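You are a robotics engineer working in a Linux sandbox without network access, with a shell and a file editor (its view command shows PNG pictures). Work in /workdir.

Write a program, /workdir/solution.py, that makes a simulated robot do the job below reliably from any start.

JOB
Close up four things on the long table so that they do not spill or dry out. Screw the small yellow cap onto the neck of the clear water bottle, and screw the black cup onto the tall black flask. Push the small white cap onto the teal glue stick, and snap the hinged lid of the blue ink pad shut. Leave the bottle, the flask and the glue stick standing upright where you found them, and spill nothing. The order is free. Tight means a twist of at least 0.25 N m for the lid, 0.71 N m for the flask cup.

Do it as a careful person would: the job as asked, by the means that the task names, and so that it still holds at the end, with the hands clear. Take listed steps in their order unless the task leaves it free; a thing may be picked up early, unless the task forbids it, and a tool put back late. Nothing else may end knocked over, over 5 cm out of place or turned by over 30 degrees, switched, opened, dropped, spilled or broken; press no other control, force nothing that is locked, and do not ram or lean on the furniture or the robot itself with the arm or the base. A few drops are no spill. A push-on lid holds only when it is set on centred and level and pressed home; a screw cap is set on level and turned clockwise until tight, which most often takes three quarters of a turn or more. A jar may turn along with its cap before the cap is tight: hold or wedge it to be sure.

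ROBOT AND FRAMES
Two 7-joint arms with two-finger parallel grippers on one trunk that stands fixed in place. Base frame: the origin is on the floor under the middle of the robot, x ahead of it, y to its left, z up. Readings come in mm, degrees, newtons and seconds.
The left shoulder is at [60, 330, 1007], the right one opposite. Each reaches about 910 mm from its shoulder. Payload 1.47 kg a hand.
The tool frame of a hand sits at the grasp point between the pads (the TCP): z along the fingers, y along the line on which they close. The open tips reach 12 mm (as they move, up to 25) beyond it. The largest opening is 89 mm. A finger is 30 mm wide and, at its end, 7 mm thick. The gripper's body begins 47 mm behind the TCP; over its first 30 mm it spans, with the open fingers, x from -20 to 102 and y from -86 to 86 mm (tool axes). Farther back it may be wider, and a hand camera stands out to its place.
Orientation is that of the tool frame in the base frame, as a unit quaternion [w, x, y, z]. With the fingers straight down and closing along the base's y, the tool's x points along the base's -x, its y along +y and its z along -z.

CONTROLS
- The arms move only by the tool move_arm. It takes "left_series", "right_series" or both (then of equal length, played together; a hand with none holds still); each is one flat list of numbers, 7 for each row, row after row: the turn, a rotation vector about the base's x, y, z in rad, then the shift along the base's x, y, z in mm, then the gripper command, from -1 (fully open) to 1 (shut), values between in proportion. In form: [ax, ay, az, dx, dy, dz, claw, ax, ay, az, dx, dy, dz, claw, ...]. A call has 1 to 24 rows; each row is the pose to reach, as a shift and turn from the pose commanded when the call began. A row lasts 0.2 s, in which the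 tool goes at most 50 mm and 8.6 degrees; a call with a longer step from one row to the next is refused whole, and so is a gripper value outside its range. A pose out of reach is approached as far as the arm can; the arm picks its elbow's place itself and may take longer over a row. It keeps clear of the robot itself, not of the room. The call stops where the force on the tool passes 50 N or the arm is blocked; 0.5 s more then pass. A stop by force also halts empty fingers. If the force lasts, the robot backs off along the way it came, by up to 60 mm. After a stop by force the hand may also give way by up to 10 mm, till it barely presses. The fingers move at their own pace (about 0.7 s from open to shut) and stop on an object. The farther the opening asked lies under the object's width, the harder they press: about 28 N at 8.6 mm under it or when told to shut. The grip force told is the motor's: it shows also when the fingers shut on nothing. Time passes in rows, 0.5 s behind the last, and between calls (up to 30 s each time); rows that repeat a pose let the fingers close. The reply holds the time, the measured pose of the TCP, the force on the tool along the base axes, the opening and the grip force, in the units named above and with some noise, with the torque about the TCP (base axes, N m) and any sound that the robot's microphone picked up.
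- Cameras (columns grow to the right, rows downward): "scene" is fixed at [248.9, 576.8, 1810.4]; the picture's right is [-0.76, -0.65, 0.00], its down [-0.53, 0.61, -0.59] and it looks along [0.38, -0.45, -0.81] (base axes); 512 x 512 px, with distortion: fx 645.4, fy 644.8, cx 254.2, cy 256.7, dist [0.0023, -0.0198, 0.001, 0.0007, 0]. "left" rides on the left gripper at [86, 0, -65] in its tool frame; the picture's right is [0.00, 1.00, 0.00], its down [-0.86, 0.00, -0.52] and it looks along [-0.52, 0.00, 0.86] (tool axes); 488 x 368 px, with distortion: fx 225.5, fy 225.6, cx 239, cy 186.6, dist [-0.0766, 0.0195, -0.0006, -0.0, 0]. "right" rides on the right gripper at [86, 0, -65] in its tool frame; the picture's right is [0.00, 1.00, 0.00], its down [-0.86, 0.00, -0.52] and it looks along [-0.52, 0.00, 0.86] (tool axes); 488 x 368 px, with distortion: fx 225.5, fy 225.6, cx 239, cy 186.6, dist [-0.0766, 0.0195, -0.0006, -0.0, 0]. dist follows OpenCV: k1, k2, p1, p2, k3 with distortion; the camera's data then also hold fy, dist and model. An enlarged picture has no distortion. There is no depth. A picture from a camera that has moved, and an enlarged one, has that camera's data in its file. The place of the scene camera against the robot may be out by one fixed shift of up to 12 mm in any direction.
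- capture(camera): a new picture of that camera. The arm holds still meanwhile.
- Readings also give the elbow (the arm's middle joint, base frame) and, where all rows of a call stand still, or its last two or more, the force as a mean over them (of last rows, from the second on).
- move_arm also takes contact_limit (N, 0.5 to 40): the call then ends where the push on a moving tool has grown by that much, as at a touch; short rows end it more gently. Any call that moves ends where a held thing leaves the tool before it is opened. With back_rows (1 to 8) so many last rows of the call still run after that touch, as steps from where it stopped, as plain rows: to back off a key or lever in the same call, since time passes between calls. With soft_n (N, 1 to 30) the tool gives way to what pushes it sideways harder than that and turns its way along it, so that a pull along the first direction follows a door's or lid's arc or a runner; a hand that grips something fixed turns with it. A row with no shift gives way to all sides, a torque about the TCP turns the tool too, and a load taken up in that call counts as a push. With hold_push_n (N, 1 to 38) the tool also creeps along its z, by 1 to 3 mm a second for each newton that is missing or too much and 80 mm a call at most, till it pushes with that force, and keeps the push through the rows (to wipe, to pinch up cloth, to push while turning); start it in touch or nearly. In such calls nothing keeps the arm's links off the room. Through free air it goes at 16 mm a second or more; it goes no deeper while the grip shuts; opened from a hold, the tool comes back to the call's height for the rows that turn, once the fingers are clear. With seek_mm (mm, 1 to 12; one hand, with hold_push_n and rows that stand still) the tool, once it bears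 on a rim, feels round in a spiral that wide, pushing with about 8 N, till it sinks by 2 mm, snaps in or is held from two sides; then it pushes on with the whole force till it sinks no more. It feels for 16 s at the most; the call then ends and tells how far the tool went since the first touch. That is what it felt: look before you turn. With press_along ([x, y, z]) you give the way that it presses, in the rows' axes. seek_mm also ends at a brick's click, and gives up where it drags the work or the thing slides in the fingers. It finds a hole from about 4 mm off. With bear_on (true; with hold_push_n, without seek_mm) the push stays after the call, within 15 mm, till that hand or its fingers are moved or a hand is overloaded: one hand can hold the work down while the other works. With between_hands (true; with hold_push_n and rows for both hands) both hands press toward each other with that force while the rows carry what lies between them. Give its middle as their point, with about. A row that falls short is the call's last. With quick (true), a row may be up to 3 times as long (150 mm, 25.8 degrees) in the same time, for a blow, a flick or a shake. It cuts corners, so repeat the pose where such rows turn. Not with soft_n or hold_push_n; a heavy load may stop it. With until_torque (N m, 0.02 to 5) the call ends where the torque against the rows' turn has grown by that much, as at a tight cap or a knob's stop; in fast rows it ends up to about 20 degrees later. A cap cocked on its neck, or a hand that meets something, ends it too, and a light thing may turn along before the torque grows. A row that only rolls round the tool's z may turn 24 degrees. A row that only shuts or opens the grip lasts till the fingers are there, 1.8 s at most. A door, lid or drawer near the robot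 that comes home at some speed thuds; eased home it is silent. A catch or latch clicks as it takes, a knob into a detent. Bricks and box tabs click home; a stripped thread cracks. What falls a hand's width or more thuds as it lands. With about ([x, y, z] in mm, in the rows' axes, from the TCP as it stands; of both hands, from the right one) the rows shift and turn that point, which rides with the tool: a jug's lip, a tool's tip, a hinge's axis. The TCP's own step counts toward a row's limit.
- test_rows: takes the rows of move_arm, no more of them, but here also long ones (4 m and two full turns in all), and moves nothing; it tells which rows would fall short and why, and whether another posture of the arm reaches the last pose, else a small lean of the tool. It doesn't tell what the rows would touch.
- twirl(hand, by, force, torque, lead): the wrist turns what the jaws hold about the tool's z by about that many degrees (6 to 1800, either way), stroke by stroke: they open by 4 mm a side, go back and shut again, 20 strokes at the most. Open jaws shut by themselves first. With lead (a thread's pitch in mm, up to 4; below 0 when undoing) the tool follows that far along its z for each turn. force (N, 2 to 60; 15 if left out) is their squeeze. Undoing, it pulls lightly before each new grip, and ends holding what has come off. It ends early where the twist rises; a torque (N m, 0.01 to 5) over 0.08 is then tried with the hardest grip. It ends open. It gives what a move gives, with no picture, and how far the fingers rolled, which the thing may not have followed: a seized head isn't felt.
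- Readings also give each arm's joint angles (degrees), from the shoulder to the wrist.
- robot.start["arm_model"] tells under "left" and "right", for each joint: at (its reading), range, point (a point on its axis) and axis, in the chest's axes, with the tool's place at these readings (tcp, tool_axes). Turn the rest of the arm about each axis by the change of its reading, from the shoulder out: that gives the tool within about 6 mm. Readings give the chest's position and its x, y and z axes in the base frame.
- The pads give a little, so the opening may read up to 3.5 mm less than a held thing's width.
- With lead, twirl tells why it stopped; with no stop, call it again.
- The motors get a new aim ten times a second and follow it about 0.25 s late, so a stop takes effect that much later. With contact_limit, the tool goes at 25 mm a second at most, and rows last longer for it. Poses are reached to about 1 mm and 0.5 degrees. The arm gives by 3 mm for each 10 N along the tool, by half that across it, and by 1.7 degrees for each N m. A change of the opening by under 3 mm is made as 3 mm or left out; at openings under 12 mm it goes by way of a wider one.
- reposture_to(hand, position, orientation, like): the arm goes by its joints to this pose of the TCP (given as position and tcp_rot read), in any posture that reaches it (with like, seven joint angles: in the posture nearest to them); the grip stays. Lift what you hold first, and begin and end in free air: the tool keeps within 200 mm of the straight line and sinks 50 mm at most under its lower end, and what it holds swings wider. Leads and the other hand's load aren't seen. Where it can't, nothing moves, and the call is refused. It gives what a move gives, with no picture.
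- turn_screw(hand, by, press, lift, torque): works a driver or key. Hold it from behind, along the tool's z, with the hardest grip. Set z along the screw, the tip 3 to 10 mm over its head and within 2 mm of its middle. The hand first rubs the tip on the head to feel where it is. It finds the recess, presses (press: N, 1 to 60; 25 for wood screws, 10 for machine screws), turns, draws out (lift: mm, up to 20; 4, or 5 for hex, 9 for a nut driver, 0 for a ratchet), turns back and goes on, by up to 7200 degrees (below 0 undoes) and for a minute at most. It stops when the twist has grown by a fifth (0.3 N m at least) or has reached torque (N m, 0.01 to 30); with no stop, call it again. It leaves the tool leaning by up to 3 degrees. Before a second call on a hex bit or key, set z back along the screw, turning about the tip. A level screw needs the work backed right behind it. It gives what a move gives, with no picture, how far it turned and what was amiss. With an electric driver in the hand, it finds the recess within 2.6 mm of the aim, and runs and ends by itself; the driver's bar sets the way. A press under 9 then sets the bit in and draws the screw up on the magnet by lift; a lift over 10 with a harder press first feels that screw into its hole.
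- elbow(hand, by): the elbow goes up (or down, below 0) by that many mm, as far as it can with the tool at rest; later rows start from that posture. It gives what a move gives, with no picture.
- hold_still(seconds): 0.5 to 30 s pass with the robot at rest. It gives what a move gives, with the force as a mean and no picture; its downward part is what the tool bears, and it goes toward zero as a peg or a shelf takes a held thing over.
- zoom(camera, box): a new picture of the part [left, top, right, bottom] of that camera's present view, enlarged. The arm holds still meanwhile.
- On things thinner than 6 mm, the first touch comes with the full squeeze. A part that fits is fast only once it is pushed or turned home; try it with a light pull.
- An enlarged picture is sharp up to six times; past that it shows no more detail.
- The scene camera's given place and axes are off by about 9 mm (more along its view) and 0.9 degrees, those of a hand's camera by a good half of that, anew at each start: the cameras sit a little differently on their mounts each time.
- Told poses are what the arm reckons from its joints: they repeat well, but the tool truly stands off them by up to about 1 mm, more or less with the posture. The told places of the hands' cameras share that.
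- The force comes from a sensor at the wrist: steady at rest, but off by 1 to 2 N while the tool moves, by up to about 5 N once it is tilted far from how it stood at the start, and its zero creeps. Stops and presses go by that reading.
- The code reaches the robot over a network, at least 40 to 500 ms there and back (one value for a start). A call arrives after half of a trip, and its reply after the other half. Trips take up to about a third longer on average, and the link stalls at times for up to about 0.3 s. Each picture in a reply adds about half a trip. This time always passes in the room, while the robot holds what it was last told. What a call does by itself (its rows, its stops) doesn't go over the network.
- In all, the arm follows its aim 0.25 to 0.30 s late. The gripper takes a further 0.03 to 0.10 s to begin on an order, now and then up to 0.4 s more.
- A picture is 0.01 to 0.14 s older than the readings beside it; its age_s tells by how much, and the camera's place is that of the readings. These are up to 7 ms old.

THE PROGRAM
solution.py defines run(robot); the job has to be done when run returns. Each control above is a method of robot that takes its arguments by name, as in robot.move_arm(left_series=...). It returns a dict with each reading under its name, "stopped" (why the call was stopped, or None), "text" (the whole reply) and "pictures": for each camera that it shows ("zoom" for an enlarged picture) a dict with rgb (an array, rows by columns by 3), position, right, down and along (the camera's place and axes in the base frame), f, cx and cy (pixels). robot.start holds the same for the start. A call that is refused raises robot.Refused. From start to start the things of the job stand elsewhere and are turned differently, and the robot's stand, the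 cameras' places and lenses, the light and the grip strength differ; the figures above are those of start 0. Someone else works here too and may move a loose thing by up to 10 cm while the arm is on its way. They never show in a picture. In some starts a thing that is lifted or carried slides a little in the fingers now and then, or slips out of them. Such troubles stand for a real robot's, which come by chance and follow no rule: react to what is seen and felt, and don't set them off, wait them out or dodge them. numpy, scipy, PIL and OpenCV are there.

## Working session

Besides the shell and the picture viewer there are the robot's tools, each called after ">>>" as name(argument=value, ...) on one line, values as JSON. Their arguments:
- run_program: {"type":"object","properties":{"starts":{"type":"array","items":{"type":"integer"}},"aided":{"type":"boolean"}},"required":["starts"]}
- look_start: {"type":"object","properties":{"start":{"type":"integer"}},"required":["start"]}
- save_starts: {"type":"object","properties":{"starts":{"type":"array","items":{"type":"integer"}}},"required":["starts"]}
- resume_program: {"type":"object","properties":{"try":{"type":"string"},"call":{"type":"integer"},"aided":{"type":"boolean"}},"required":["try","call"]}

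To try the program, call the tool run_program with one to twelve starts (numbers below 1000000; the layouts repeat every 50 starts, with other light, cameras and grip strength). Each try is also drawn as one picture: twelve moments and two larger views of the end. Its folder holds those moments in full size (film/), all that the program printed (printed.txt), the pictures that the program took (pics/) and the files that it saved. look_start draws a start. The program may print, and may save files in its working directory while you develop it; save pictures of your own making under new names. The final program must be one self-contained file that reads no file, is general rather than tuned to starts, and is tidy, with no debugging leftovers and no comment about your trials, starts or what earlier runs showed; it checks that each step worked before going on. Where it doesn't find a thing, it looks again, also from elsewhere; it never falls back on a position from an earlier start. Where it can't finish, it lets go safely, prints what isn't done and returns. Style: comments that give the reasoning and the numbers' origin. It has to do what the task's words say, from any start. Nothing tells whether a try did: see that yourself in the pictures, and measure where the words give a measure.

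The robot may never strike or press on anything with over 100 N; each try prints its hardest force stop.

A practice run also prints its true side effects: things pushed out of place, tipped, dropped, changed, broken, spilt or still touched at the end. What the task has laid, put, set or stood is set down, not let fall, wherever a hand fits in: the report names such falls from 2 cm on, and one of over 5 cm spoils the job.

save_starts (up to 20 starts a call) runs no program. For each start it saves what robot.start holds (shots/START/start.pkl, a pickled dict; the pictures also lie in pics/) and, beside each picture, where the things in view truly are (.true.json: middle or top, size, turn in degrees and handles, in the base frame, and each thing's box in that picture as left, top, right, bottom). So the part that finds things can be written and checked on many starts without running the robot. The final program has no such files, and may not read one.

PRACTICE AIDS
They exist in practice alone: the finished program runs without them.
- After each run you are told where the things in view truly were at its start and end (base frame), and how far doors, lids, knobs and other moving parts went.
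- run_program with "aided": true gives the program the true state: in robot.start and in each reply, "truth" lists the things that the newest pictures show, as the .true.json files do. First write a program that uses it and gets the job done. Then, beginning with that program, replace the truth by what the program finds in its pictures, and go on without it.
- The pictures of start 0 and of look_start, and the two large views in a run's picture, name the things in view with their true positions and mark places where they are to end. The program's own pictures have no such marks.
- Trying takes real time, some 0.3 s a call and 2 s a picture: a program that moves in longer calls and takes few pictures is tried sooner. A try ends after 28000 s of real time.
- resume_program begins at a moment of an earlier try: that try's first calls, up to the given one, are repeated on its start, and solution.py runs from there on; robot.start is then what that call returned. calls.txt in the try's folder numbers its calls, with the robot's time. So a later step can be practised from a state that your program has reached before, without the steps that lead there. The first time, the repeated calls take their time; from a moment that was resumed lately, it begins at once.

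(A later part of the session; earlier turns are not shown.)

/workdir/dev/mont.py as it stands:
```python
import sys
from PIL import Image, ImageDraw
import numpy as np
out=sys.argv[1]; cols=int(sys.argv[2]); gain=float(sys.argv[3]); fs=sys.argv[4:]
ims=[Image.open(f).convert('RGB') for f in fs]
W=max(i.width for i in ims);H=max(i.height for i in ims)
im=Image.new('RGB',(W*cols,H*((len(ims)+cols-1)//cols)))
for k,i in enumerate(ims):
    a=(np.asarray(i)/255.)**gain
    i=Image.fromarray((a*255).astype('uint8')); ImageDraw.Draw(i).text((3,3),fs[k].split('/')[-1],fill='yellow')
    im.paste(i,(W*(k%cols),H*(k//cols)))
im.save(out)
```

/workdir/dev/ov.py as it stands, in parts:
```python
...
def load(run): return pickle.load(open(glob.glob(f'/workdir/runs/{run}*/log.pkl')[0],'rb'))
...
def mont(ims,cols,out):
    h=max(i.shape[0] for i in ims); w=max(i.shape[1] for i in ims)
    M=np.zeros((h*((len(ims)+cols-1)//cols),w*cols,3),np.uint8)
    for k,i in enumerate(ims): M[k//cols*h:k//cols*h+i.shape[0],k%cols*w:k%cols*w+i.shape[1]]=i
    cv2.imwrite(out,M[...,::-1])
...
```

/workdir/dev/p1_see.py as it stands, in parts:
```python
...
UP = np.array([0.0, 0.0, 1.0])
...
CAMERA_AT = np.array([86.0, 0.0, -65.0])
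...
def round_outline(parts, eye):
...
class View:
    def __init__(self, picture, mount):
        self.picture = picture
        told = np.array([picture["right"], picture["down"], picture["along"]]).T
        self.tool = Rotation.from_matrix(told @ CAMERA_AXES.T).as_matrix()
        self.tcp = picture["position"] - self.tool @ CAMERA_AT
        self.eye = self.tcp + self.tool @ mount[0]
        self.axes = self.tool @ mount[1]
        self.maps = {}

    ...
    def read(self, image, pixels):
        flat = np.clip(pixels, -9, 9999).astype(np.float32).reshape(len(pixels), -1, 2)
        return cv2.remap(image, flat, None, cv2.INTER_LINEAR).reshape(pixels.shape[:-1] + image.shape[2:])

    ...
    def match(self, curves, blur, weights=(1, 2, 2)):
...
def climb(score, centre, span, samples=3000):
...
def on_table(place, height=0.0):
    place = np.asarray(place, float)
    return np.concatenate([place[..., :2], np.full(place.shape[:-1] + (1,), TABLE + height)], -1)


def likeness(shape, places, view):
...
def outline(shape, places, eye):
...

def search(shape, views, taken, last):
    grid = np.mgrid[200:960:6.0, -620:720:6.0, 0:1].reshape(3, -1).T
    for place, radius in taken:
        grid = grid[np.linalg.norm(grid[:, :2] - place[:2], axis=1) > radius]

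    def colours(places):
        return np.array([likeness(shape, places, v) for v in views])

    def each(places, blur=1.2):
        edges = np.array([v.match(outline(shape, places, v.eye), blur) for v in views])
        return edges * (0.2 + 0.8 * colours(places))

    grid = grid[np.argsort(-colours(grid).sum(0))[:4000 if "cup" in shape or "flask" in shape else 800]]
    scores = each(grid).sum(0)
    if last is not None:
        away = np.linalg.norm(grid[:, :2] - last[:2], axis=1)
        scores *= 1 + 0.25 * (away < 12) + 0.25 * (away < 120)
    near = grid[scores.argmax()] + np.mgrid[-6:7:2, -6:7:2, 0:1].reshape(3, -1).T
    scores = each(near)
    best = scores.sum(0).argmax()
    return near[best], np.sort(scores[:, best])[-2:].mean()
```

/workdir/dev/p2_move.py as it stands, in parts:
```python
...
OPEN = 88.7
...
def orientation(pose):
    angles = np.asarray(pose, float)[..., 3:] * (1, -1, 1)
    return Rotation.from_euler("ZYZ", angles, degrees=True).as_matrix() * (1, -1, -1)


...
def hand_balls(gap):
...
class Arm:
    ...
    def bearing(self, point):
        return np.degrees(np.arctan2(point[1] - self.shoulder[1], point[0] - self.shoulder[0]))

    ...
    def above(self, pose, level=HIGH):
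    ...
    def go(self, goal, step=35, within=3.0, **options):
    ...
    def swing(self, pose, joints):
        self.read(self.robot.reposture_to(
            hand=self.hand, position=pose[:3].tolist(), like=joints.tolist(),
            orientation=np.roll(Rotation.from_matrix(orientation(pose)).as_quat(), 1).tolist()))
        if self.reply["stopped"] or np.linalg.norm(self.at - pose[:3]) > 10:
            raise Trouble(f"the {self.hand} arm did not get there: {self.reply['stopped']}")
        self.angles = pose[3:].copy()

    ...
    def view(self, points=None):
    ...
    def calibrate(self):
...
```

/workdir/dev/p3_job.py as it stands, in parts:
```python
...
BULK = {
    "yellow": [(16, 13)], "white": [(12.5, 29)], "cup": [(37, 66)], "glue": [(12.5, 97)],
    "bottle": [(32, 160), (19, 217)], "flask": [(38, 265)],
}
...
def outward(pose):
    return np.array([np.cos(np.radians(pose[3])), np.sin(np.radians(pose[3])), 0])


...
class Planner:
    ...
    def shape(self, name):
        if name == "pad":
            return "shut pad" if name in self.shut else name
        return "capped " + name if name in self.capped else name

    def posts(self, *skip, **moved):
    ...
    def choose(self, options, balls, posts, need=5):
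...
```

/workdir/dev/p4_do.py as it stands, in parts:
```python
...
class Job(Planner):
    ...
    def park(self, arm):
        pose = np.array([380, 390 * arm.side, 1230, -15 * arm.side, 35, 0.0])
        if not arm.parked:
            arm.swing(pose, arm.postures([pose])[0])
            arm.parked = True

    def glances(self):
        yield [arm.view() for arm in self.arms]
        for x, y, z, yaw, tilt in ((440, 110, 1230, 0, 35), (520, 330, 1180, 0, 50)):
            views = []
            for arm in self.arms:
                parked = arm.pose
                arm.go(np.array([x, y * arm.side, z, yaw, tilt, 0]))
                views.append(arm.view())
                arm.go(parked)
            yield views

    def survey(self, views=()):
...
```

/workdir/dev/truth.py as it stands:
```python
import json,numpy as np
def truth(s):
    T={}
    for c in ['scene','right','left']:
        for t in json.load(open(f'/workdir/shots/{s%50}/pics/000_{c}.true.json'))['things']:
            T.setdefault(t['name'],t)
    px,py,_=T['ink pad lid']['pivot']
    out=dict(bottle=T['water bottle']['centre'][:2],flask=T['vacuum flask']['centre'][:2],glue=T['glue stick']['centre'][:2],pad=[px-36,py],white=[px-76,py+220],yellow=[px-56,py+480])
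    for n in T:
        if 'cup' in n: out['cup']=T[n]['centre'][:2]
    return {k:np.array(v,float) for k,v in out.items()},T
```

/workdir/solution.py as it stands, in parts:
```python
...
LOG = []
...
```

View /tmp/o.png

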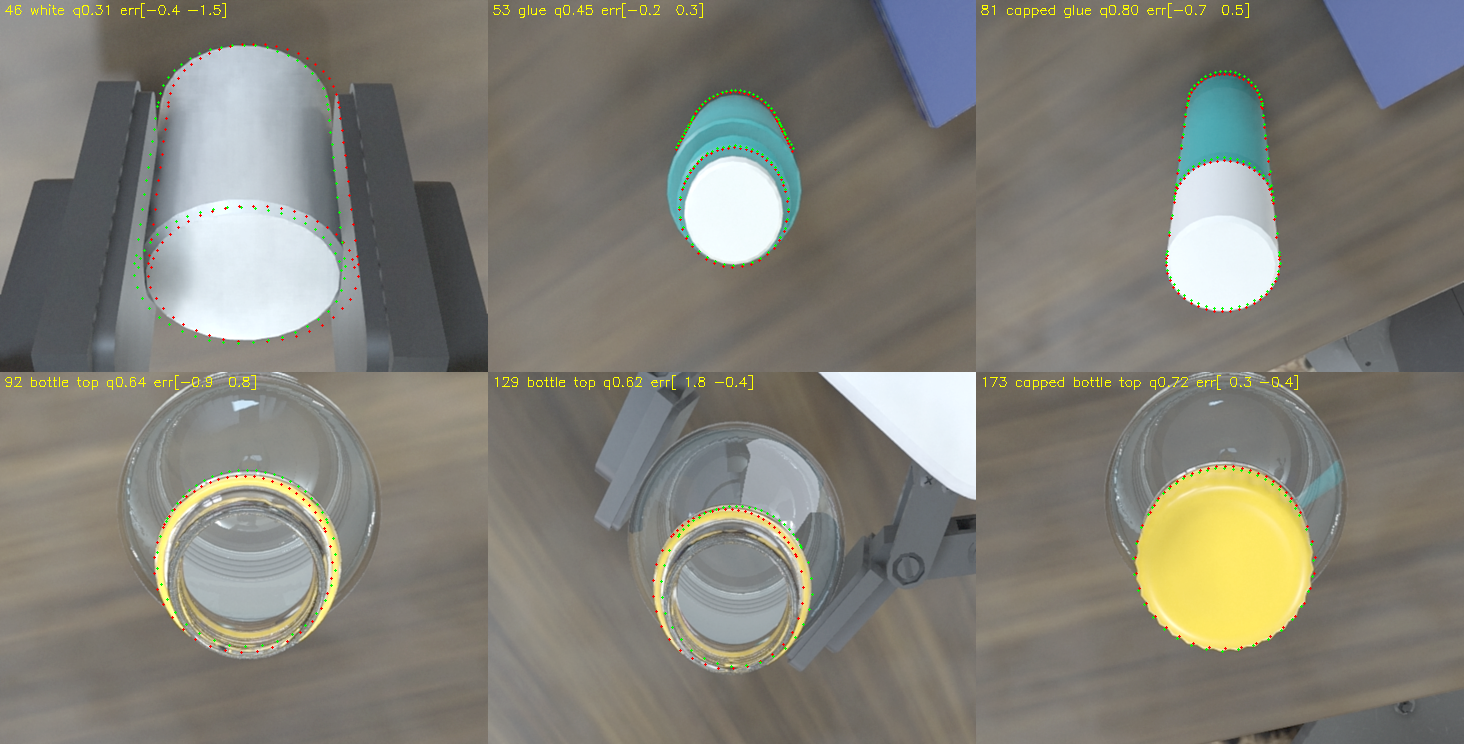

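```bash
cd /workdir; cat > dev/x_meas.py <<'EOF'

import pickle
TN = {'water bottle': 'bottle', 'vacuum flask': 'flask', 'glue stick': 'glue', 'ink pad': 'pad', 'glue stick cap': 'white', 'lid': 'yellow', 'flask cup':'cup'}
def run(robot):
    job = Job(robot); LOG=[]
    views = [v for arm in job.arms for v in arm.calibrate()]
    for arm in job.arms: job.park(arm)
    job.survey(views); print(job.place)
    for name, top in dict(glue=89, white=29, yellow=13, bottle=213, cup=66, flask=253).items():
        p = on_table(job.place[name], top); arm = job.arms[int(p[1] < 0)]; n = 0
        for off, sw, tilt in [(0,0,25),(0,0,0),(50,0,0),(50,70,0),(50,-70,0),(110,0,0),(110,90,0),(110,-90,0),(170,100,0),(170,-100,0),(170,0,0)]:
            pose = np.r_[p, arm.bearing(p)+sw, tilt, 0]
            eye = p + 105*UP + off*outward(pose)
            pose[:3] = eye - orientation(pose) @ CAMERA_AT
            plan = job.choose([(0, arm, [arm.above(pose), pose])], hand_balls(OPEN), job.posts(), need=8)
            if not plan: continue
            if arm.parked: arm.swing(plan.chain[0], plan.joints[0]); arm.parked=False
            else: arm.go(arm.above(arm.pose), within=10); arm.go(plan.chain[0], within=10)
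            arm.go(pose)
            r = BULK[name][0][0]+6
            pts = np.array([p + (a*r, b*r, z) for a in (1,-1) for b in (1,-1) for z in (5, -min(top,90))])
            try: v = arm.view(pts)
            except Exception as e: print(e); continue
            LOG.append(dict(name=name, pic=v.picture, mount=arm.mount, place=job.place[name], off=off, sw=sw)); n+=1
        print(name, n)
        arm.go(arm.above(arm.pose), within=10); job.park(arm)
    pickle.dump(LOG, open('log.pkl','wb'))
EOF
cat dev/p1_see.py dev/p2_move.py dev/p3_job.py dev/p4_do.py dev/x_meas.py > solution.py; python - <<'EOF'
exec(open('/workdir/dev/truth.py').read())
for s in range(50):
    t=truth(s)
    if t['bottle'][0]<640 and t['flask'][0]<690: print(s,{k:[int(x) for x in v[:2]] for k,v in t.items()})
EOF
```

```text
Traceback (most recent call last):
  File "<stdin>", line 4, in <module>
TypeError: tuple indices must be integers or slices, not str
```

```bash
cd /workdir; cat dev/truth.py; python - <<'EOF'
exec(open('/workdir/dev/truth.py').read())
for s in range(50):
    t=truth(s)[0]
    print(s,' '.join(f"{k[:3]}{int(v[0])},{int(v[1])}" for k,v in t.items() if k in('pad','bottle','flask','glue','cup')))
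EOF
```

```text
import json,numpy as np
def truth(s):
    T={}
    for c in ['scene','right','left']:
        for t in json.load(open(f'/workdir/shots/{s%50}/pics/000_{c}.true.json'))['things']:
            T.setdefault(t['name'],t)
    px,py,_=T['ink pad lid']['pivot']
    out=dict(bottle=T['water bottle']['centre'][:2],flask=T['vacuum flask']['centre'][:2],glue=T['glue stick']['centre'][:2],pad=[px-36,py],white=[px-76,py+220],yellow=[px-56,py+480])
    for n in T:
        if 'cup' in n: out['cup']=T[n]['centre'][:2]
    return {k:np.array(v,float) for k,v in out.items()},T
0 bot825,236 fla757,-381 glu772,-104 pad670,-10
1 bot675,373 fla682,-214 glu643,133 pad520,-60
2 bot712,183 fla613,-239 glu579,192 pad570,-60
3 bot752,379 fla701,-431 glu806,-148 pad670,-110
4 bot732,170 fla805,-288 glu606,-10 pad620,-110
5 bot597,317 fla737,-174 glu745,341 pad670,-10
6 bot800,140 fla777,-180 glu702,163 pad620,-10
7 bot775,102 fla719,-164 glu588,280 pad670,-10
8 bot614,585 fla735,-110 glu773,319 pad620,-60
9 bot618,455 fla763,-184 glu753,226 pad620,-110
10 bot796,386 fla807,-423 glu760,28 pad670,-60
11 bot722,314 fla736,-185 glu693,137 pad620,-10
12 bot755,118 fla732,-40 glu535,2 pad620,-10
13 bot545,450 fla553,-227 glu717,128 pad620,-110
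14 bot806,443 fla611,-179 glu764,-55 pad620,-10
15 bot636,331 fla747,-351 glu664,-171 pad620,-60
16 bot634,330 fla483,-301 glu735,168 pad570,-110
17 bot725,466 fla778,-244 glu696,-42 pad620,-60
18 bot778,297 fla719,-245 glu690,249 pad670,-10
19 bot760,54 fla744,-261 glu741,-41 pad670,-110
20 bot631,542 fla725,-95 glu746,236 pad620,-60
21 bot524,196 fla493,-300 glu681,-116 pad570,-110
22 bot726,463 fla618,-281 glu736,-81 pad620,-110
23 bot680,160 fla801,-87 glu709,-118 pad620,-110
24 bot545,204 fla476,-222 glu339,225 pad370,-110
25 bot576,282 fla745,-290 glu531,-38 pad620,-60
26 bot660,359 fla557,-287 glu568,181 pad520,-60
27 bot675,561 fla710,-286 glu649,280 pad620,-10
28 bot796,245 fla701,-384 glu687,90 pad620,-10
29 bot700,178 fla769,-401 glu652,94 pad620,-10
30 bot586,-6 fla728,-391 glu690,-186 pad620,-110
31 bot731,210 fla751,-88 glu585,311 pad620,-60
32 bot709,69 fla756,-299 glu699,-82 pad620,-60
33 bot536,568 fla761,-360 glu760,333 pad620,-60
34 bot791,82 fla705,-450 glu516,-51 pad620,-60
35 bot775,344 fla757,-201 glu608,267 pad670,-10
36 bot839,458 fla724,-214 glu807,326 pad670,-10
37 bot610,452 fla644,-475 glu769,286 pad620,-110
38 bot804,297 fla790,-304 glu699,36 pad670,-60
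39 bot728,516 fla772,-430 glu782,-131 pad670,-60
40 bot536,377 fla656,-310 glu674,-2 pad620,-110
41 bot645,527 fla772,-184 glu851,-74 pad670,-60
42 bot476,512 fla723,-231 glu663,203 pad570,-60
43 bot800,240 fla716,-62 glu663,-141 pad620,-10
44 bot585,261 fla584,-206 glu669,65 pad670,-60
45 bot640,236 fla739,-269 glu657,303 pad670,-60
46 bot726,282 fla678,-456 glu677,133 pad570,-60
47 bot833,335 fla795,-245 glu687,139 pad670,-10
48 bot670,524 fla663,-235 glu834,11 pad670,-60
49 bot558,310 fla777,-189 glu768,13 pad620,-10
```

>>> run_program(starts=[24], aided=true)

```text
start 24: the program crashed; ended at 141 s after 60 calls; force stops 0; side effects: none; picture: runs/016_start24/film.png
truly, at the start (base frame, mm): water bottle middle [545.0, 204.0, 826.0], turned 104.0 degrees; vacuum flask middle [476.0, -222.0, 846.0], turned 9.0 degrees; glue stick middle [339.0, 225.0, 764.0], turned -31.0 degrees; ink pad lid middle [417.0, -110.0, 764.0], turned to 100.0 degrees (shut 0.0, open 174.0); glue stick cap middle [330.0, 110.0, 734.0], turned -90.0 degrees
truly, at the end (base frame, mm): water bottle middle [545.0, 204.0, 826.0], turned 104.0 degrees; vacuum flask middle [476.0, -222.0, 846.0], turned 9.0 degrees; glue stick middle [339.0, 225.0, 764.0], turned -31.0 degrees; ink pad lid middle [417.0, -110.0, 764.0], turned to 100.0 degrees (shut 0.0, open 174.0)
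truly, parts that move: ink pad lid turns from 0 (shut) to 174 (open) degrees: 100 at the start, 100 to 100 on the way, 100 at the end
{'pad': array([ 368., -110.,    0.]), 'bottle': array([544., 204.,   0.]), 'flask': array([ 476., -222.,    0.]), 'glue': array([338., 224.,   0.]), 'yellow': array([350., 370.,   0.]), 'cup': array([ 330., -452.,    0.])}
glue 9
Traceback (most recent call last):
  File "solution.py", line 1073, in run
    p = on_table(job.place[name], top); arm = job.arms[int(p[1] < 0)]; n = 0
                 ~~~~~~~~~^^^^^^
KeyError: 'white'
```

```bash
cd /workdir; ls runs/016_start24/pics | grep png | head -14; cd runs/016_start24/pics; python ../../../dev/mont.py /tmp/o.png 3 0.7 $(ls *.png | head -12)
```

```text
000_left.png
000_right.png
000_scene.png
002_left.png
005_right.png
009_left.png
010_right.png
013_left.png
017_right.png
021_left.png
024_right.png
030_zoom.png
035_zoom.png
040_zoom.png
```

View /tmp/o.png

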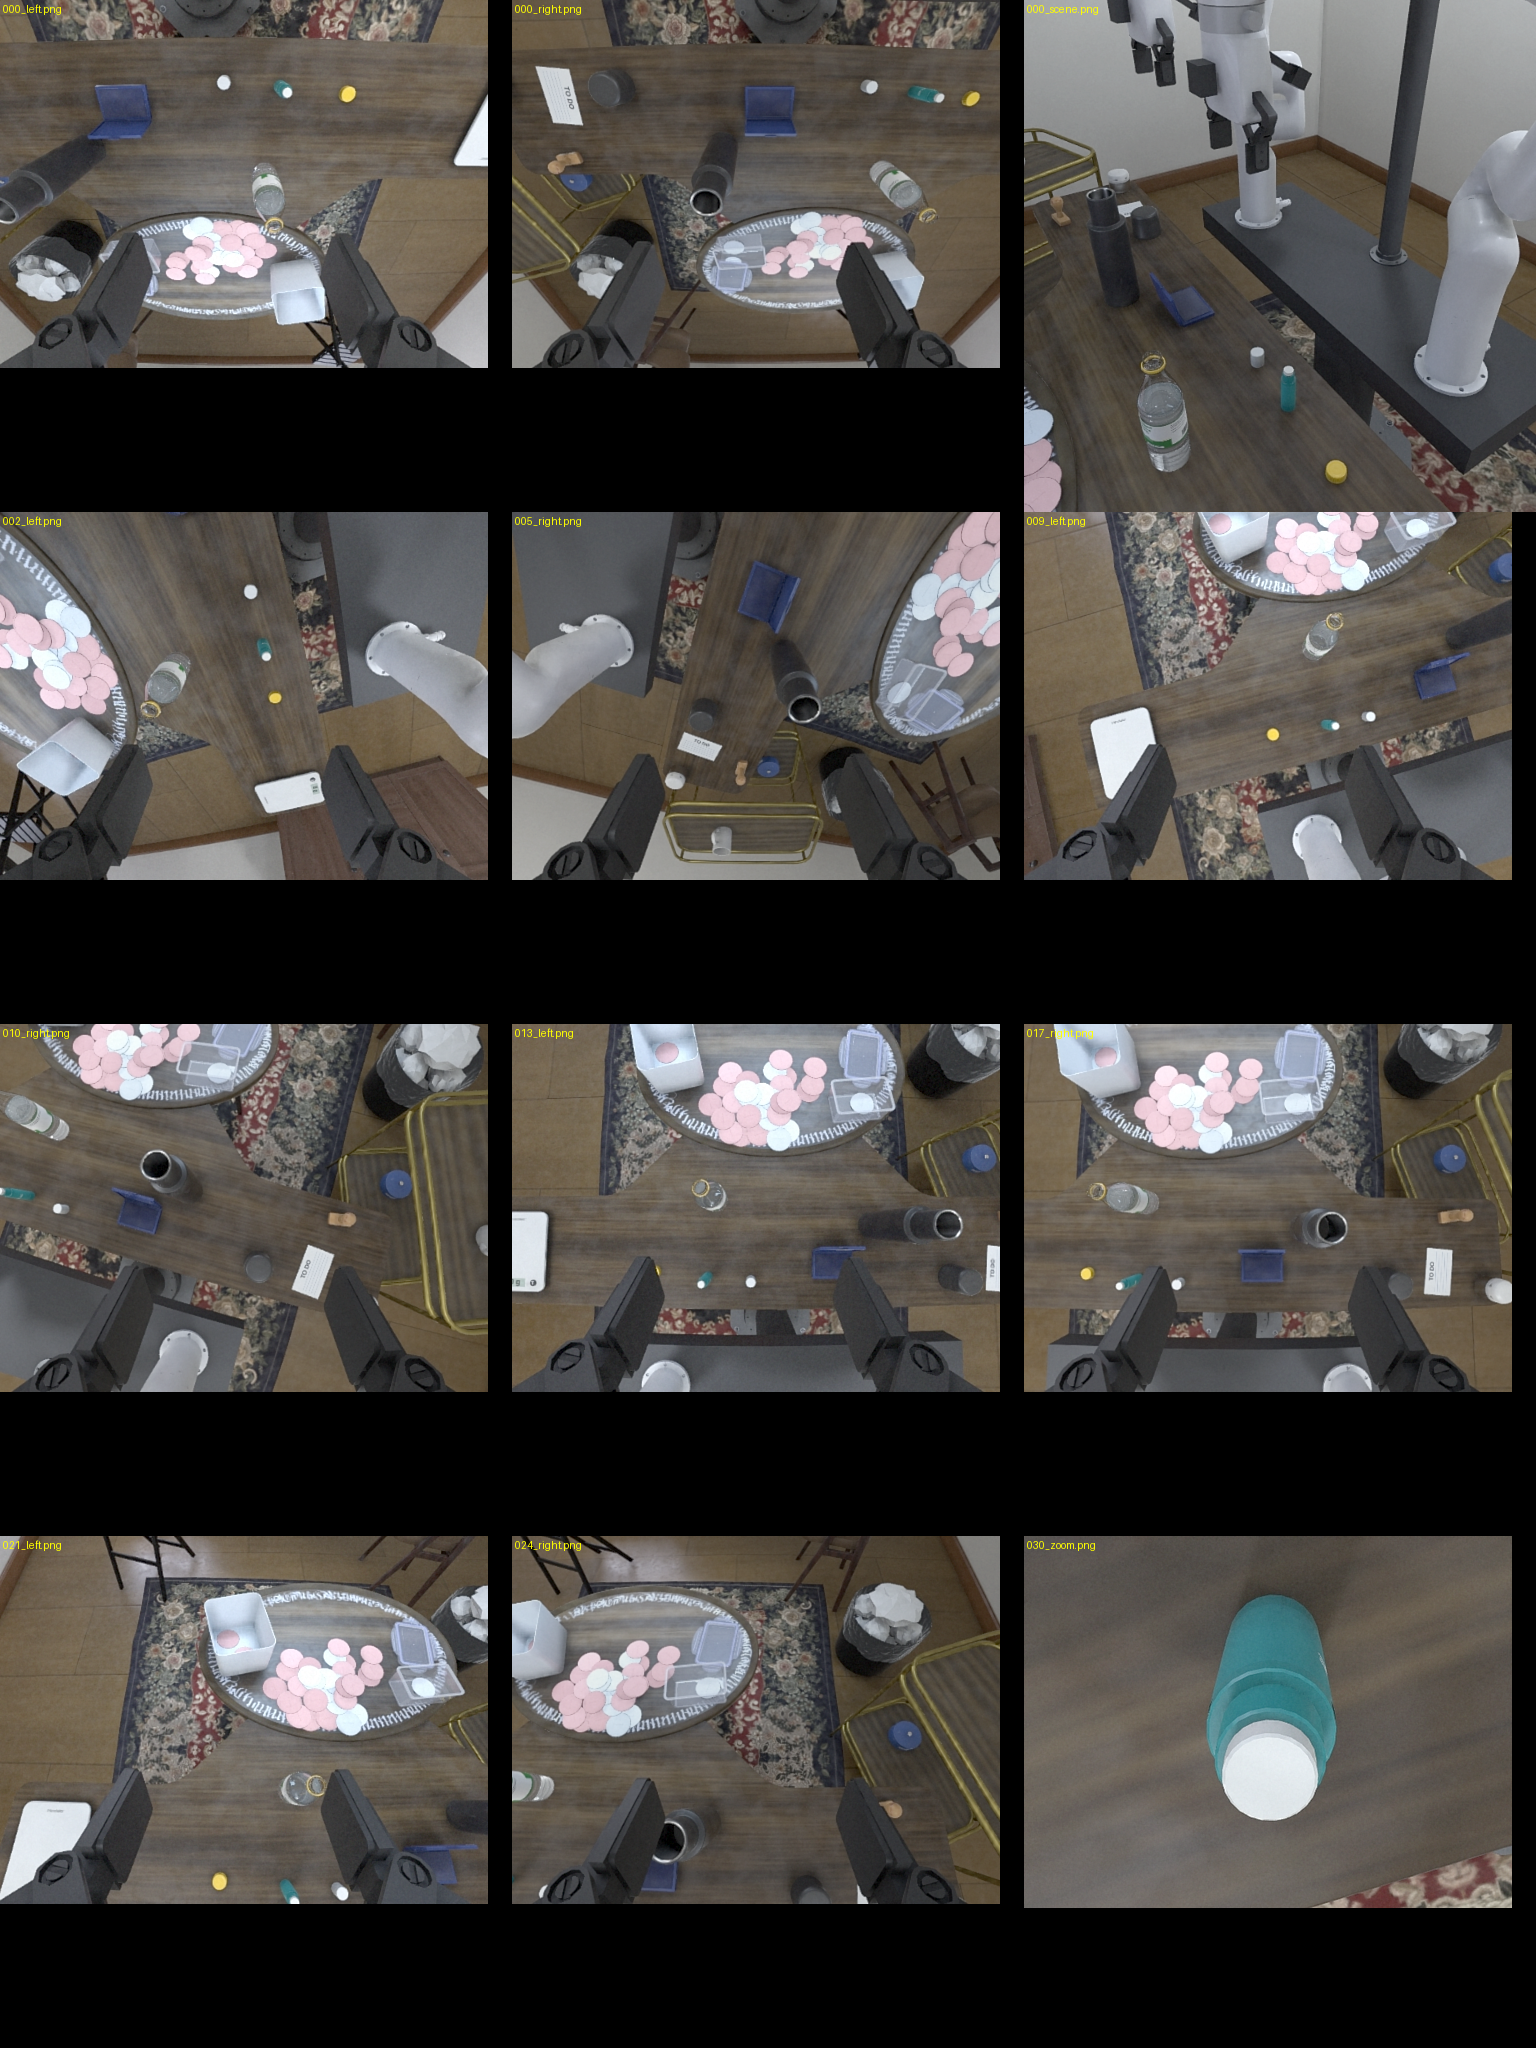

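```bash
cd /workdir; python - <<'EOF'
import re
p='dev/p1_see.py'; s=open(p).read()
a=s.index('def search(')
s=s[:a]+'''def search(shape, views, taken, last):
    def colours(places):
        return np.array([likeness(shape, places, v) for v in views])

    def each(places, blur=1.2):
        edges = np.array([v.match(outline(shape, places, v.eye), blur) for v in views])
        return edges * (0.2 + 0.8 * colours(places))

    grid = np.moveaxis(np.mgrid[200:960:6.0, -620:720:6.0, 0:1][..., 0], 0, -1)
    tint = colours(grid.reshape(-1, 3)).sum(0).reshape(grid.shape[:2])
    tint -= 0.7 * cv2.blur(tint, (25, 25))
    for place, radius in taken:
        tint[np.linalg.norm(grid[..., :2] - place[:2], axis=-1) < radius] = -np.inf
    grid = grid.reshape(-1, 3)[np.argsort(-tint.ravel())[:3000 if "cup" in shape or "flask" in shape else 800]]
    scores = each(grid).sum(0)
    if last is not None:
        away = np.linalg.norm(grid[:, :2] - last[:2], axis=1)
        scores *= 1 + 0.25 * (away < 12) + 0.25 * (away < 120)
    near = grid[scores.argmax()] + np.mgrid[-6:7:2, -6:7:2, 0:1].reshape(3, -1).T
    scores = each(near)
    best = scores.sum(0).argmax()
    return near[best], np.sort(scores[:, best])[-2:].mean()
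'''
open(p,'w').write(s)
p='dev/p4_do.py'; s=open(p).read()
s=s.replace("((440, 110, 1230, 0, 35), (520, 330, 1180, 0, 50))","((400, 110, 1230, 0, 35), (540, 330, 1180, 0, 35))")
open(p,'w').write(s)
p='dev/x_meas.py'; s=open(p).read()
s=s.replace("    job.survey(views); print(job.place)\n","""    allv = list(views)
    for more in job.glances(): allv += more
    pickle.dump([(v.picture, v.mount) for v in allv], open('survey.pkl','wb'))
    job.survey(views); print({k: v[:2].tolist() for k, v in job.place.items()})
    if not MEASURE: return
""")
open(p,'w').write(s)
EOF
cat dev/p1_see.py dev/p2_move.py dev/p3_job.py dev/p4_do.py dev/x_meas.py > solution.py; echo "MEASURE=True" >> solution.py
```

```text
(no output)
```

>>> run_program(starts=[24,26], aided=true)

```text
start 24: the program crashed; ended at 39 s after 20 calls; force stops 0; side effects: none; picture: runs/017_start24/film.png
truly, at the start (base frame, mm): water bottle middle [545.0, 204.0, 826.0], turned 104.0 degrees; vacuum flask middle [476.0, -222.0, 846.0], turned 9.0 degrees; glue stick middle [339.0, 225.0, 764.0], turned -31.0 degrees; ink pad lid middle [417.0, -110.0, 764.0], turned to 100.0 degrees (shut 0.0, open 174.0); glue stick cap middle [330.0, 110.0, 734.0], turned -90.0 degrees
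truly, at the end (base frame, mm): water bottle middle [545.0, 204.0, 826.0], turned 104.0 degrees; vacuum flask middle [476.0, -222.0, 846.0], turned 9.0 degrees; glue stick middle [339.0, 225.0, 764.0], turned -31.0 degrees; ink pad lid middle [417.0, -110.0, 764.0], turned to 100.0 degrees (shut 0.0, open 174.0)
truly, parts that move: ink pad lid turns from 0 (shut) to 174 (open) degrees: 100 at the start, 100 to 100 on the way, 100 at the end
Traceback (most recent call last):
  File "solution.py", line 1074, in run
    pickle.dump([(v.picture, v.mount) for v in allv], open('survey.pkl','wb'))
                             ^^^^^^^
AttributeError: 'View' object has no attribute 'mount'

start 26: the program crashed; ended at 42 s after 20 calls; force stops 0; side effects: none; picture: runs/017_start26/film.png
truly, at the start (base frame, mm): water bottle middle [660.0, 359.0, 826.0], turned -93.0 degrees; vacuum flask middle [557.0, -287.0, 846.0], turned 34.0 degrees; glue stick middle [568.0, 181.0, 764.0], turned -82.0 degrees; ink pad lid middle [567.0, -60.0, 764.0], turned to 100.0 degrees (shut 0.0, open 174.0)
truly, at the end (base frame, mm): water bottle middle [660.0, 359.0, 826.0], turned -93.0 degrees; vacuum flask middle [557.0, -287.0, 846.0], turned 34.0 degrees; glue stick middle [568.0, 181.0, 764.0], turned -82.0 degrees; ink pad lid middle [567.0, -60.0, 764.0], turned to 100.0 degrees (shut 0.0, open 174.0)
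truly, parts that move: ink pad lid turns from 0 (shut) to 174 (open) degrees: 100 at the start, 100 to 100 on the way, 100 at the end
Traceback (most recent call last):
  File "solution.py", line 1074, in run
    pickle.dump([(v.picture, v.mount) for v in allv], open('survey.pkl','wb'))
                             ^^^^^^^
AttributeError: 'View' object has no attribute 'mount'
```

```bash
cd /workdir; python - <<'EOF'
p='dev/p1_see.py'; s=open(p).read()
s=s.replace("        self.picture = picture\n","        self.picture, self.mount = picture, mount\n")
open(p,'w').write(s)
EOF
cat dev/p1_see.py dev/p2_move.py dev/p3_job.py dev/p4_do.py dev/x_meas.py > solution.py; echo "MEASURE=True" >> solution.py
```

```text
(no output)
```

>>> run_program(starts=[24,26], aided=true)

```text
start 24: the program ran to its end; ended at 573 s after 271 calls; force stops 0; side effects: none; picture: runs/018_start24/film.png
truly, at the start (base frame, mm): water bottle middle [545.0, 204.0, 826.0], turned 104.0 degrees; vacuum flask middle [476.0, -222.0, 846.0], turned 9.0 degrees; glue stick middle [339.0, 225.0, 764.0], turned -31.0 degrees; ink pad lid middle [417.0, -110.0, 764.0], turned to 100.0 degrees (shut 0.0, open 174.0); glue stick cap middle [330.0, 110.0, 734.0], turned -90.0 degrees
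truly, at the end (base frame, mm): water bottle middle [545.0, 204.0, 826.0], turned 104.0 degrees; vacuum flask middle [476.0, -222.0, 846.0], turned 9.0 degrees; glue stick middle [339.0, 225.0, 764.0], turned -31.0 degrees; ink pad lid middle [417.0, -110.0, 764.0], turned to 100.0 degrees (shut 0.0, open 174.0)
truly, parts that move: ink pad lid turns from 0 (shut) to 174 (open) degrees: 100 at the start, 100 to 100 on the way, 100 at the end; dial turns from 0 (shut) to 355 (open) degrees: 0 at the start, 0 to 0 on the way, 0 at the end; purple lid three-dot clip turns from 90 (shut) to 0 (open) degrees: 12 at the start, 12 to 12 on the way, 12 at the end
{'pad': [374.0, -110.0], 'bottle': [546.0, 204.0], 'flask': [478.0, -224.0], 'glue': [340.0, 224.0], 'yellow': [350.0, 370.0], 'cup': [330.0, -452.0], 'white': [330.0, 110.0]}
glue 9
white 9
yellow 8
bottle 11
cup 9
flask 11

start 26: the program ran to its end; ended at 587 s after 271 calls; force stops 0; side effects: none; picture: runs/018_start26/film.png
truly, at the start (base frame, mm): water bottle middle [660.0, 359.0, 826.0], turned -93.0 degrees; vacuum flask middle [557.0, -287.0, 846.0], turned 34.0 degrees; glue stick middle [568.0, 181.0, 764.0], turned -82.0 degrees; ink pad lid middle [567.0, -60.0, 764.0], turned to 100.0 degrees (shut 0.0, open 174.0)
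truly, at the end (base frame, mm): water bottle middle [660.0, 359.0, 826.0], turned -93.0 degrees; vacuum flask middle [557.0, -287.0, 846.0], turned 34.0 degrees; glue stick middle [568.0, 181.0, 764.0], turned -82.0 degrees; ink pad lid middle [567.0, -60.0, 764.0], turned to 100.0 degrees (shut 0.0, open 174.0)
truly, parts that move: ink pad lid turns from 0 (shut) to 174 (open) degrees: 100 at the start, 100 to 100 on the way, 100 at the end; kitchen scale tare button slides from 0 (shut) to 2 (open) mm: -0 at the start, -0 to -0 on the way, -0 at the end; dial turns from 0 (shut) to 355 (open) degrees: 0 at the start, 0 to 0 on the way, 0 at the end
{'pad': [524.0, -58.0], 'bottle': [662.0, 364.0], 'flask': [558.0, -286.0], 'glue': [568.0, 184.0], 'yellow': [500.0, 422.0], 'cup': [480.0, -392.0], 'white': [480.0, 162.0]}
glue 11
white 8
yellow 11
bottle 10
cup 6
flask 11
```

```bash
cd /workdir; ls runs/018_start24 runs/018_start26; cat > dev/mv.py <<'EOF'
import sys; exec(open('/workdir/dev/ov.py').read().split("if __name__")[0])
L=load('018_start24')
ims=[]
for name in ['glue','white','yellow','bottle','cup','flask']:
    E=[e for e in L if e['name']==name]
    for e in [E[0],E[len(E)//2],E[-1]]:
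        im=e['pic']['rgb'].astype(float)/255; im=((im/np.percentile(im,99.5)).clip(0,1)**0.6*255).astype(np.uint8)
        ims.append(cv2.resize(im,None,fx=0.66,fy=0.66,interpolation=cv2.INTER_AREA))
mont(ims,6,'/tmp/o.png')
EOF
python dev/mv.py
```

```text
runs/018_start24:
calls.txt
film
film.png
log.pkl
pics
printed.txt
solution.py
survey.pkl

runs/018_start26:
calls.txt
film
film.png
log.pkl
pics
printed.txt
solution.py
survey.pkl
```

View /tmp/o.png

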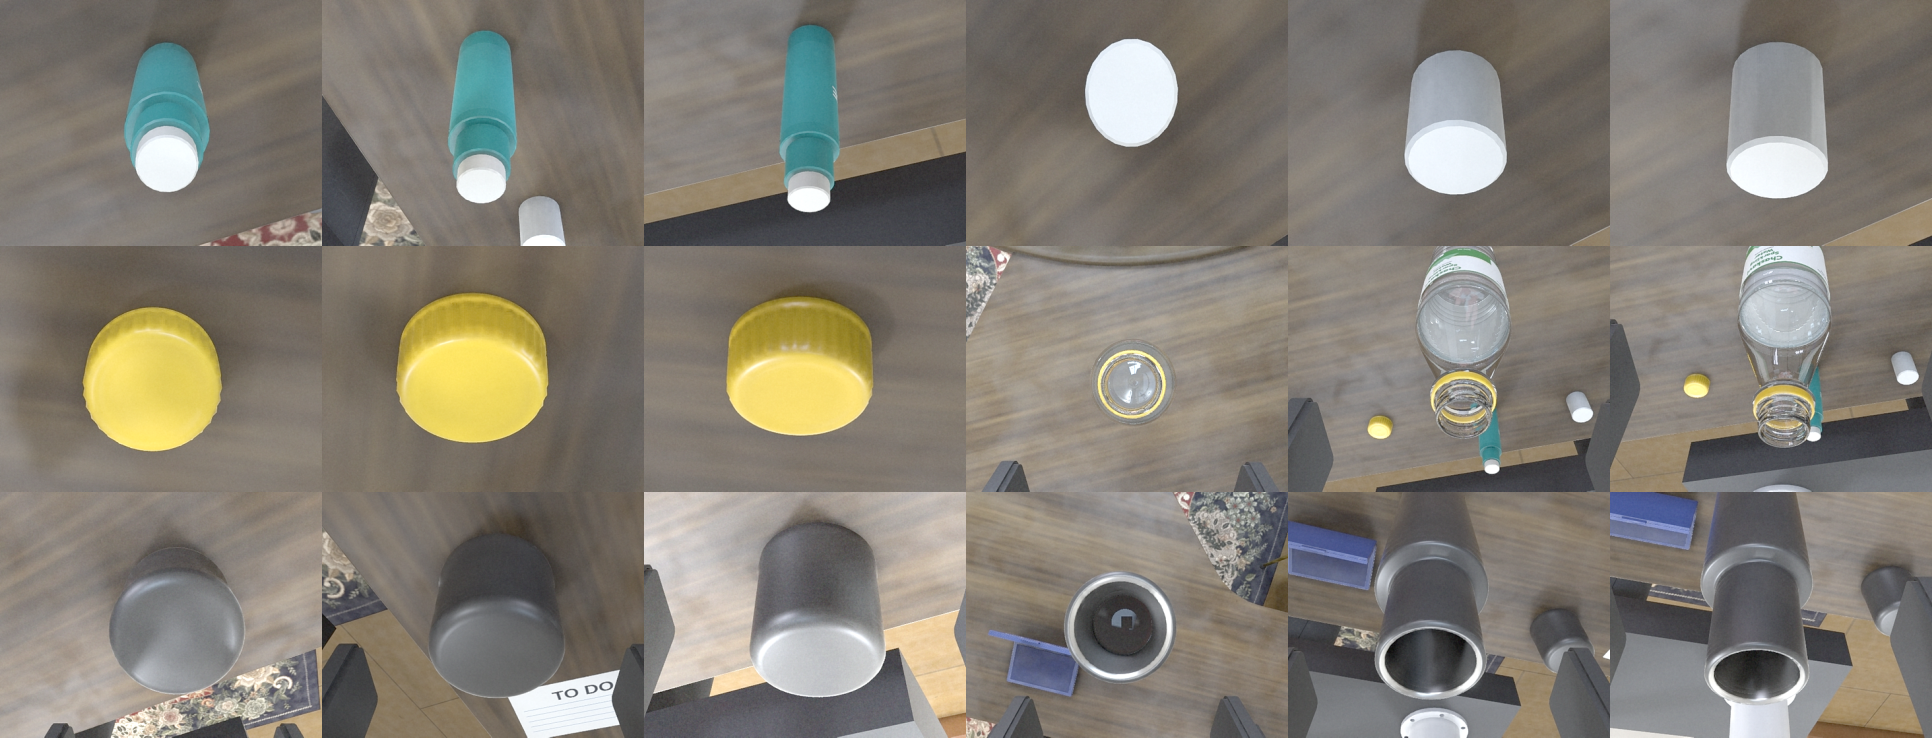

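```bash
cd /workdir; cat > dev/bundle.py <<'EOF'
import sys; exec(open('/workdir/dev/ov.py').read().split("if __name__")[0])
from scipy.optimize import minimize
M={
 "glue":[("top",8.8,89,0.0),("foot",8.8,82),("side",8.8,82,89),("foot",12.5,0),("side",12.5,2,66),("foot",12.5,68),("foot",10.5,81),("foot",10.5,68)],
 "white":[("foot",12.5,0),("side",12.5,1,27),("top",11.5,28,1.0),("foot",12.4,28)],
 "yellow":[("foot",15.4,0.3),("side",15.4,1,11),("top",14.0,11.3,1.5)],
 "cup":[("foot",36,0),("side",35.5,3,56),("top",27.5,58,8.0)],
 "bottle":[("top",15.8,201,0.0),("foot",15.8,198),("foot",13.3,201),("foot",32,115),("side",31.5,60,130)],
 "flask":[("top",22.3,253,0.0),("foot",22.3,253),("top",25,253,0.0),("foot",25,253),("top",26,250,2.0),("side",28,204,248),("foot",28,200),("side",38,100,190)],
}
name=sys.argv[1]; parts=[list(p) for p in M[name]]; W=(0.2,0,3) if name=='bottle' else (1,2,2)
G=[]
for r in ('018_start24','018_start26'):
    E=[e for e in load(r) if e['name']==name]; G.append([[View(e['pic'],e['mount']) for e in E],E[0]['place'].astype(float)])
def sc(parts,vs,pl,bl): 
    f=on_table(pl); return np.mean([v.match(f[:,None,None]+round_outline(parts,v.eye-f),bl,W) for v in vs],0)
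for it in range(3):
    for g in G:
        g[1],q=climb(lambda t,bl:sc(parts[:4],g[0],t,bl*1.6),g[1],[5 if it==0 else 1]*2+[0],400)
    for k,p in enumerate(parts):
        free=[1] if p[0]=='side' else [1,2]+([3] if p[0]=='top' and p[3]>0 else [])
        def f(x,bl):
            pp=list(p)
            for i,val in zip(free,x): pp[i]=val
            return -np.mean([sc([pp],g[0],g[1][None],bl)[0] for g in G])
        x=np.array([p[i] for i in free],float)
        for bl in ((3.5,2.0) if it==0 else (2.0,)):
            r=minimize(f,x,args=(bl,),method='Nelder-Mead',options=dict(initial_simplex=np.vstack([x,x+0.5*np.eye(len(x))]),xatol=.03,fatol=1e-3)); x=r.x
        for i,val in zip(free,x): p[i]=round(float(val),2)
        if it==2: print(name,p,round(-r.fun,2))
print([g[1].round(1).tolist() for g in G])
for g in G:
    out=[]
    for v in g[0]:
        b,q=climb(lambda t,bl:sc(parts[:4],[v],t,bl),g[1],[14,14,0]); out.append(f"{(b-g[1])[:2].round(1)}{q:.2f}")
    print(' '.join(out))
EOF
(for n in glue white yellow; do python dev/bundle.py $n; done > /tmp/a.txt 2>&1 &) ; for n in cup bottle flask; do python dev/bundle.py $n; done; sleep 5; cat /tmp/a.txt
```

```text
cup ['foot', 36.16, 0.76] 0.39
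cup ['side', 34.72, 3, 56] 0.28
cup ['top', 29.71, 62.35, 3.52] 0.61
[[330.1, -453.5, 0.0], [479.4, -393.8, 0.0]]
[-0.2  0.2]0.43 [-0.4 -1.2]0.48 [-0.  1.]0.47 [-0.4  0. ]0.43 [ 0.1 -0.7]0.46 [0.2 0.5]0.48 [0.2 0.1]0.47 [-0.1 -0.2]0.46 [ 0.4 -0.2]0.49
[-1.  -0.2]0.52 [-0.7  0.1]0.43 [0.  0.1]0.42 [-0.  -0.1]0.48 [ 0.1 -0. ]0.52 [-0.  -0.2]0.53
bottle ['top', 15.72, 201.18, 0.0] 0.43
bottle ['foot', 15.34, 198.14] 0.46
bottle ['foot', 14.61, 202.51] 0.5
bottle ['foot', 33.98, 115.66] 0.32
bottle ['side', 32.58, 60, 130] 0.34
[[542.6, 204.5, 0.0], [658.8, 360.5, 0.0]]
[-0.2  0.2]0.88 [-0.2  0. ]0.86 [ 0.  -0.1]0.58 [ 0.5 -1.8]0.60 [1.5 1. ]0.57 [ 0.1 -0.3]0.60 [ 1.1 -1.9]0.58 [1.7 0.5]0.59 [ 1.9 -1.4]0.62 [1.3 0.1]0.61 [ 1.  -1.1]0.63
[-0.3 -0. ]0.82 [-0.5  0.2]0.87 [ 0.3 -0. ]0.58 [ 0.1 -1.2]0.60 [0.8 0.7]0.60 [ 0.6 -0.4]0.55 [ 1.  -0.6]0.58 [0.7 0.3]0.53 [1.2 0.7]0.65 [ 0.7 -0.3]0.62
flask ['top', 22.32, 253.59, 0.0] 0.6
flask ['foot', 21.79, 253.51] 0.52
flask ['top', 24.88, 255.53, 0.0] 0.58
flask ['foot', 24.21, 250.94] 0.33
flask ['top', 25.47, 255.93, -0.68] 0.58
flask ['side', 26.87, 204, 248] 0.34
flask ['foot', 27.18, 197.4] 0.43
flask ['side', 37.18, 100, 190] 0.4
[[475.0, -222.8, 0.0], [556.2, -286.7, 0.0]]
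[-0.4 -0.4]0.69 [-0.8 -0.2]0.69 [-0.2 -0.1]0.63 [ 1.  -0.8]0.61 [0.1 1.2]0.63 [0.2 0. ]0.63 [ 1.4 -0. ]0.63 [0.3 1.1]0.63 [ 1.3 -0.2]0.61 [0.8 1.1]0.58 [0.6 0.2]0.54
[-1.  -0.3]0.67 [-0.9 -0.2]0.69 [-0.2 -0.2]0.64 [ 0.3 -0.9]0.62 [0.1 0.4]0.63 [ 0.3 -0.3]0.64 [ 0.2 -0.1]0.63 [0.2 0. ]0.60 [0.3 0.5]0.58 [ 0.1 -0. ]0.61 [ 0.8 -0.1]0.59
glue ['top', 8.18, 89.26, 0.0] 0.52
glue ['foot', 7.52, 82.87] 0.49
glue ['side', 7.85, 82, 89] 0.45
glue ['foot', 11.67, 1.22] 0.6
glue ['side', 12.42, 2, 66] 0.63
glue ['foot', 11.16, 69.15] 0.35
glue ['foot', 7.55, 82.9] 0.49
glue ['foot', 11.17, 69.14] 0.35
[[337.6, 224.6, 0.0], [567.7, 182.5, 0.0]]
[-0.9  0.7]0.66 [-0.6 -0.9]0.67 [0.7 1.1]0.61 [-0.3  0.1]0.69 [ 0.4 -1.1]0.71 [0.2 0.6]0.70 [ 0.9 -0.6]0.67 [0.2 0.4]0.71 [-0.1 -0.6]0.72
[-1.6  0.8]0.49 [-0.9  0.9]0.51 [-0.1  0.3]0.70 [-0.4 -0.2]0.69 [0.3 0.1]0.67 [ 0.5 -0.3]0.74 [0.1 0.3]0.71 [-0.3 -0.6]0.72 [0.4 1.1]0.71 [-0.6 -0.3]0.72 [ 1.5 -1. ]0.70
white ['foot', 12.09, 0.18] 0.37
white ['side', 12.34, 1, 27] 0.33
white ['top', 12.56, 28.75, -0.18] 0.47
white ['foot', 12.0, 27.96] 0.36
[[327.7, 110.4, 0.0], [479.3, 161.7, 0.0]]
[0.3 0.9]0.82 [0.2 0.2]0.70 [ 0.  -1.5]0.69 [2.2 0.3]0.70 [ 0.1 -0.1]0.68 [ 0.8 -1.9]0.69 [2.1 0.3]0.68 [2.2 0.4]0.67 [-0.1 -0.3]0.66
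[-0.9  0.4]0.60 [-0.8  0.9]0.75 [-0.2 -0. ]0.75 [-0.5 -0.7]0.76 [ 0.3 -0.7]0.69 [0.3 0.1]0.72 [ 0.8 -0. ]0.72 [-0.2  0. ]0.72
yellow ['foot', 14.95, 0.85] 0.46
yellow ['side', 15.31, 1, 11] 0.52
yellow ['top', 16.18, 13.42, -1.19] 0.5
[[348.7, 370.0, 0.0], [499.8, 421.3, 0.0]]
[-0.9  0.1]0.62 [-0.2 -1.3]0.63 [0.1 0.6]0.67 [-0.3 -0.2]0.62 [ 0.4 -0.9]0.61 [0.1 0.2]0.59 [0.8 0.2]0.56 [ 0.4 -0.6]0.55
[-1.2  0. ]0.50 [-1.7  0.3]0.57 [-0.2  0.1]0.71 [-0.3 -0.2]0.70 [0.3 0.1]0.74 [ 0.6 -0.1]0.70 [0.  0.4]0.69 [-0.  -0.6]0.67 [-0.2  1.1]0.61 [-0.6 -1.1]0.57 [ 1.8 -0.1]0.66
```

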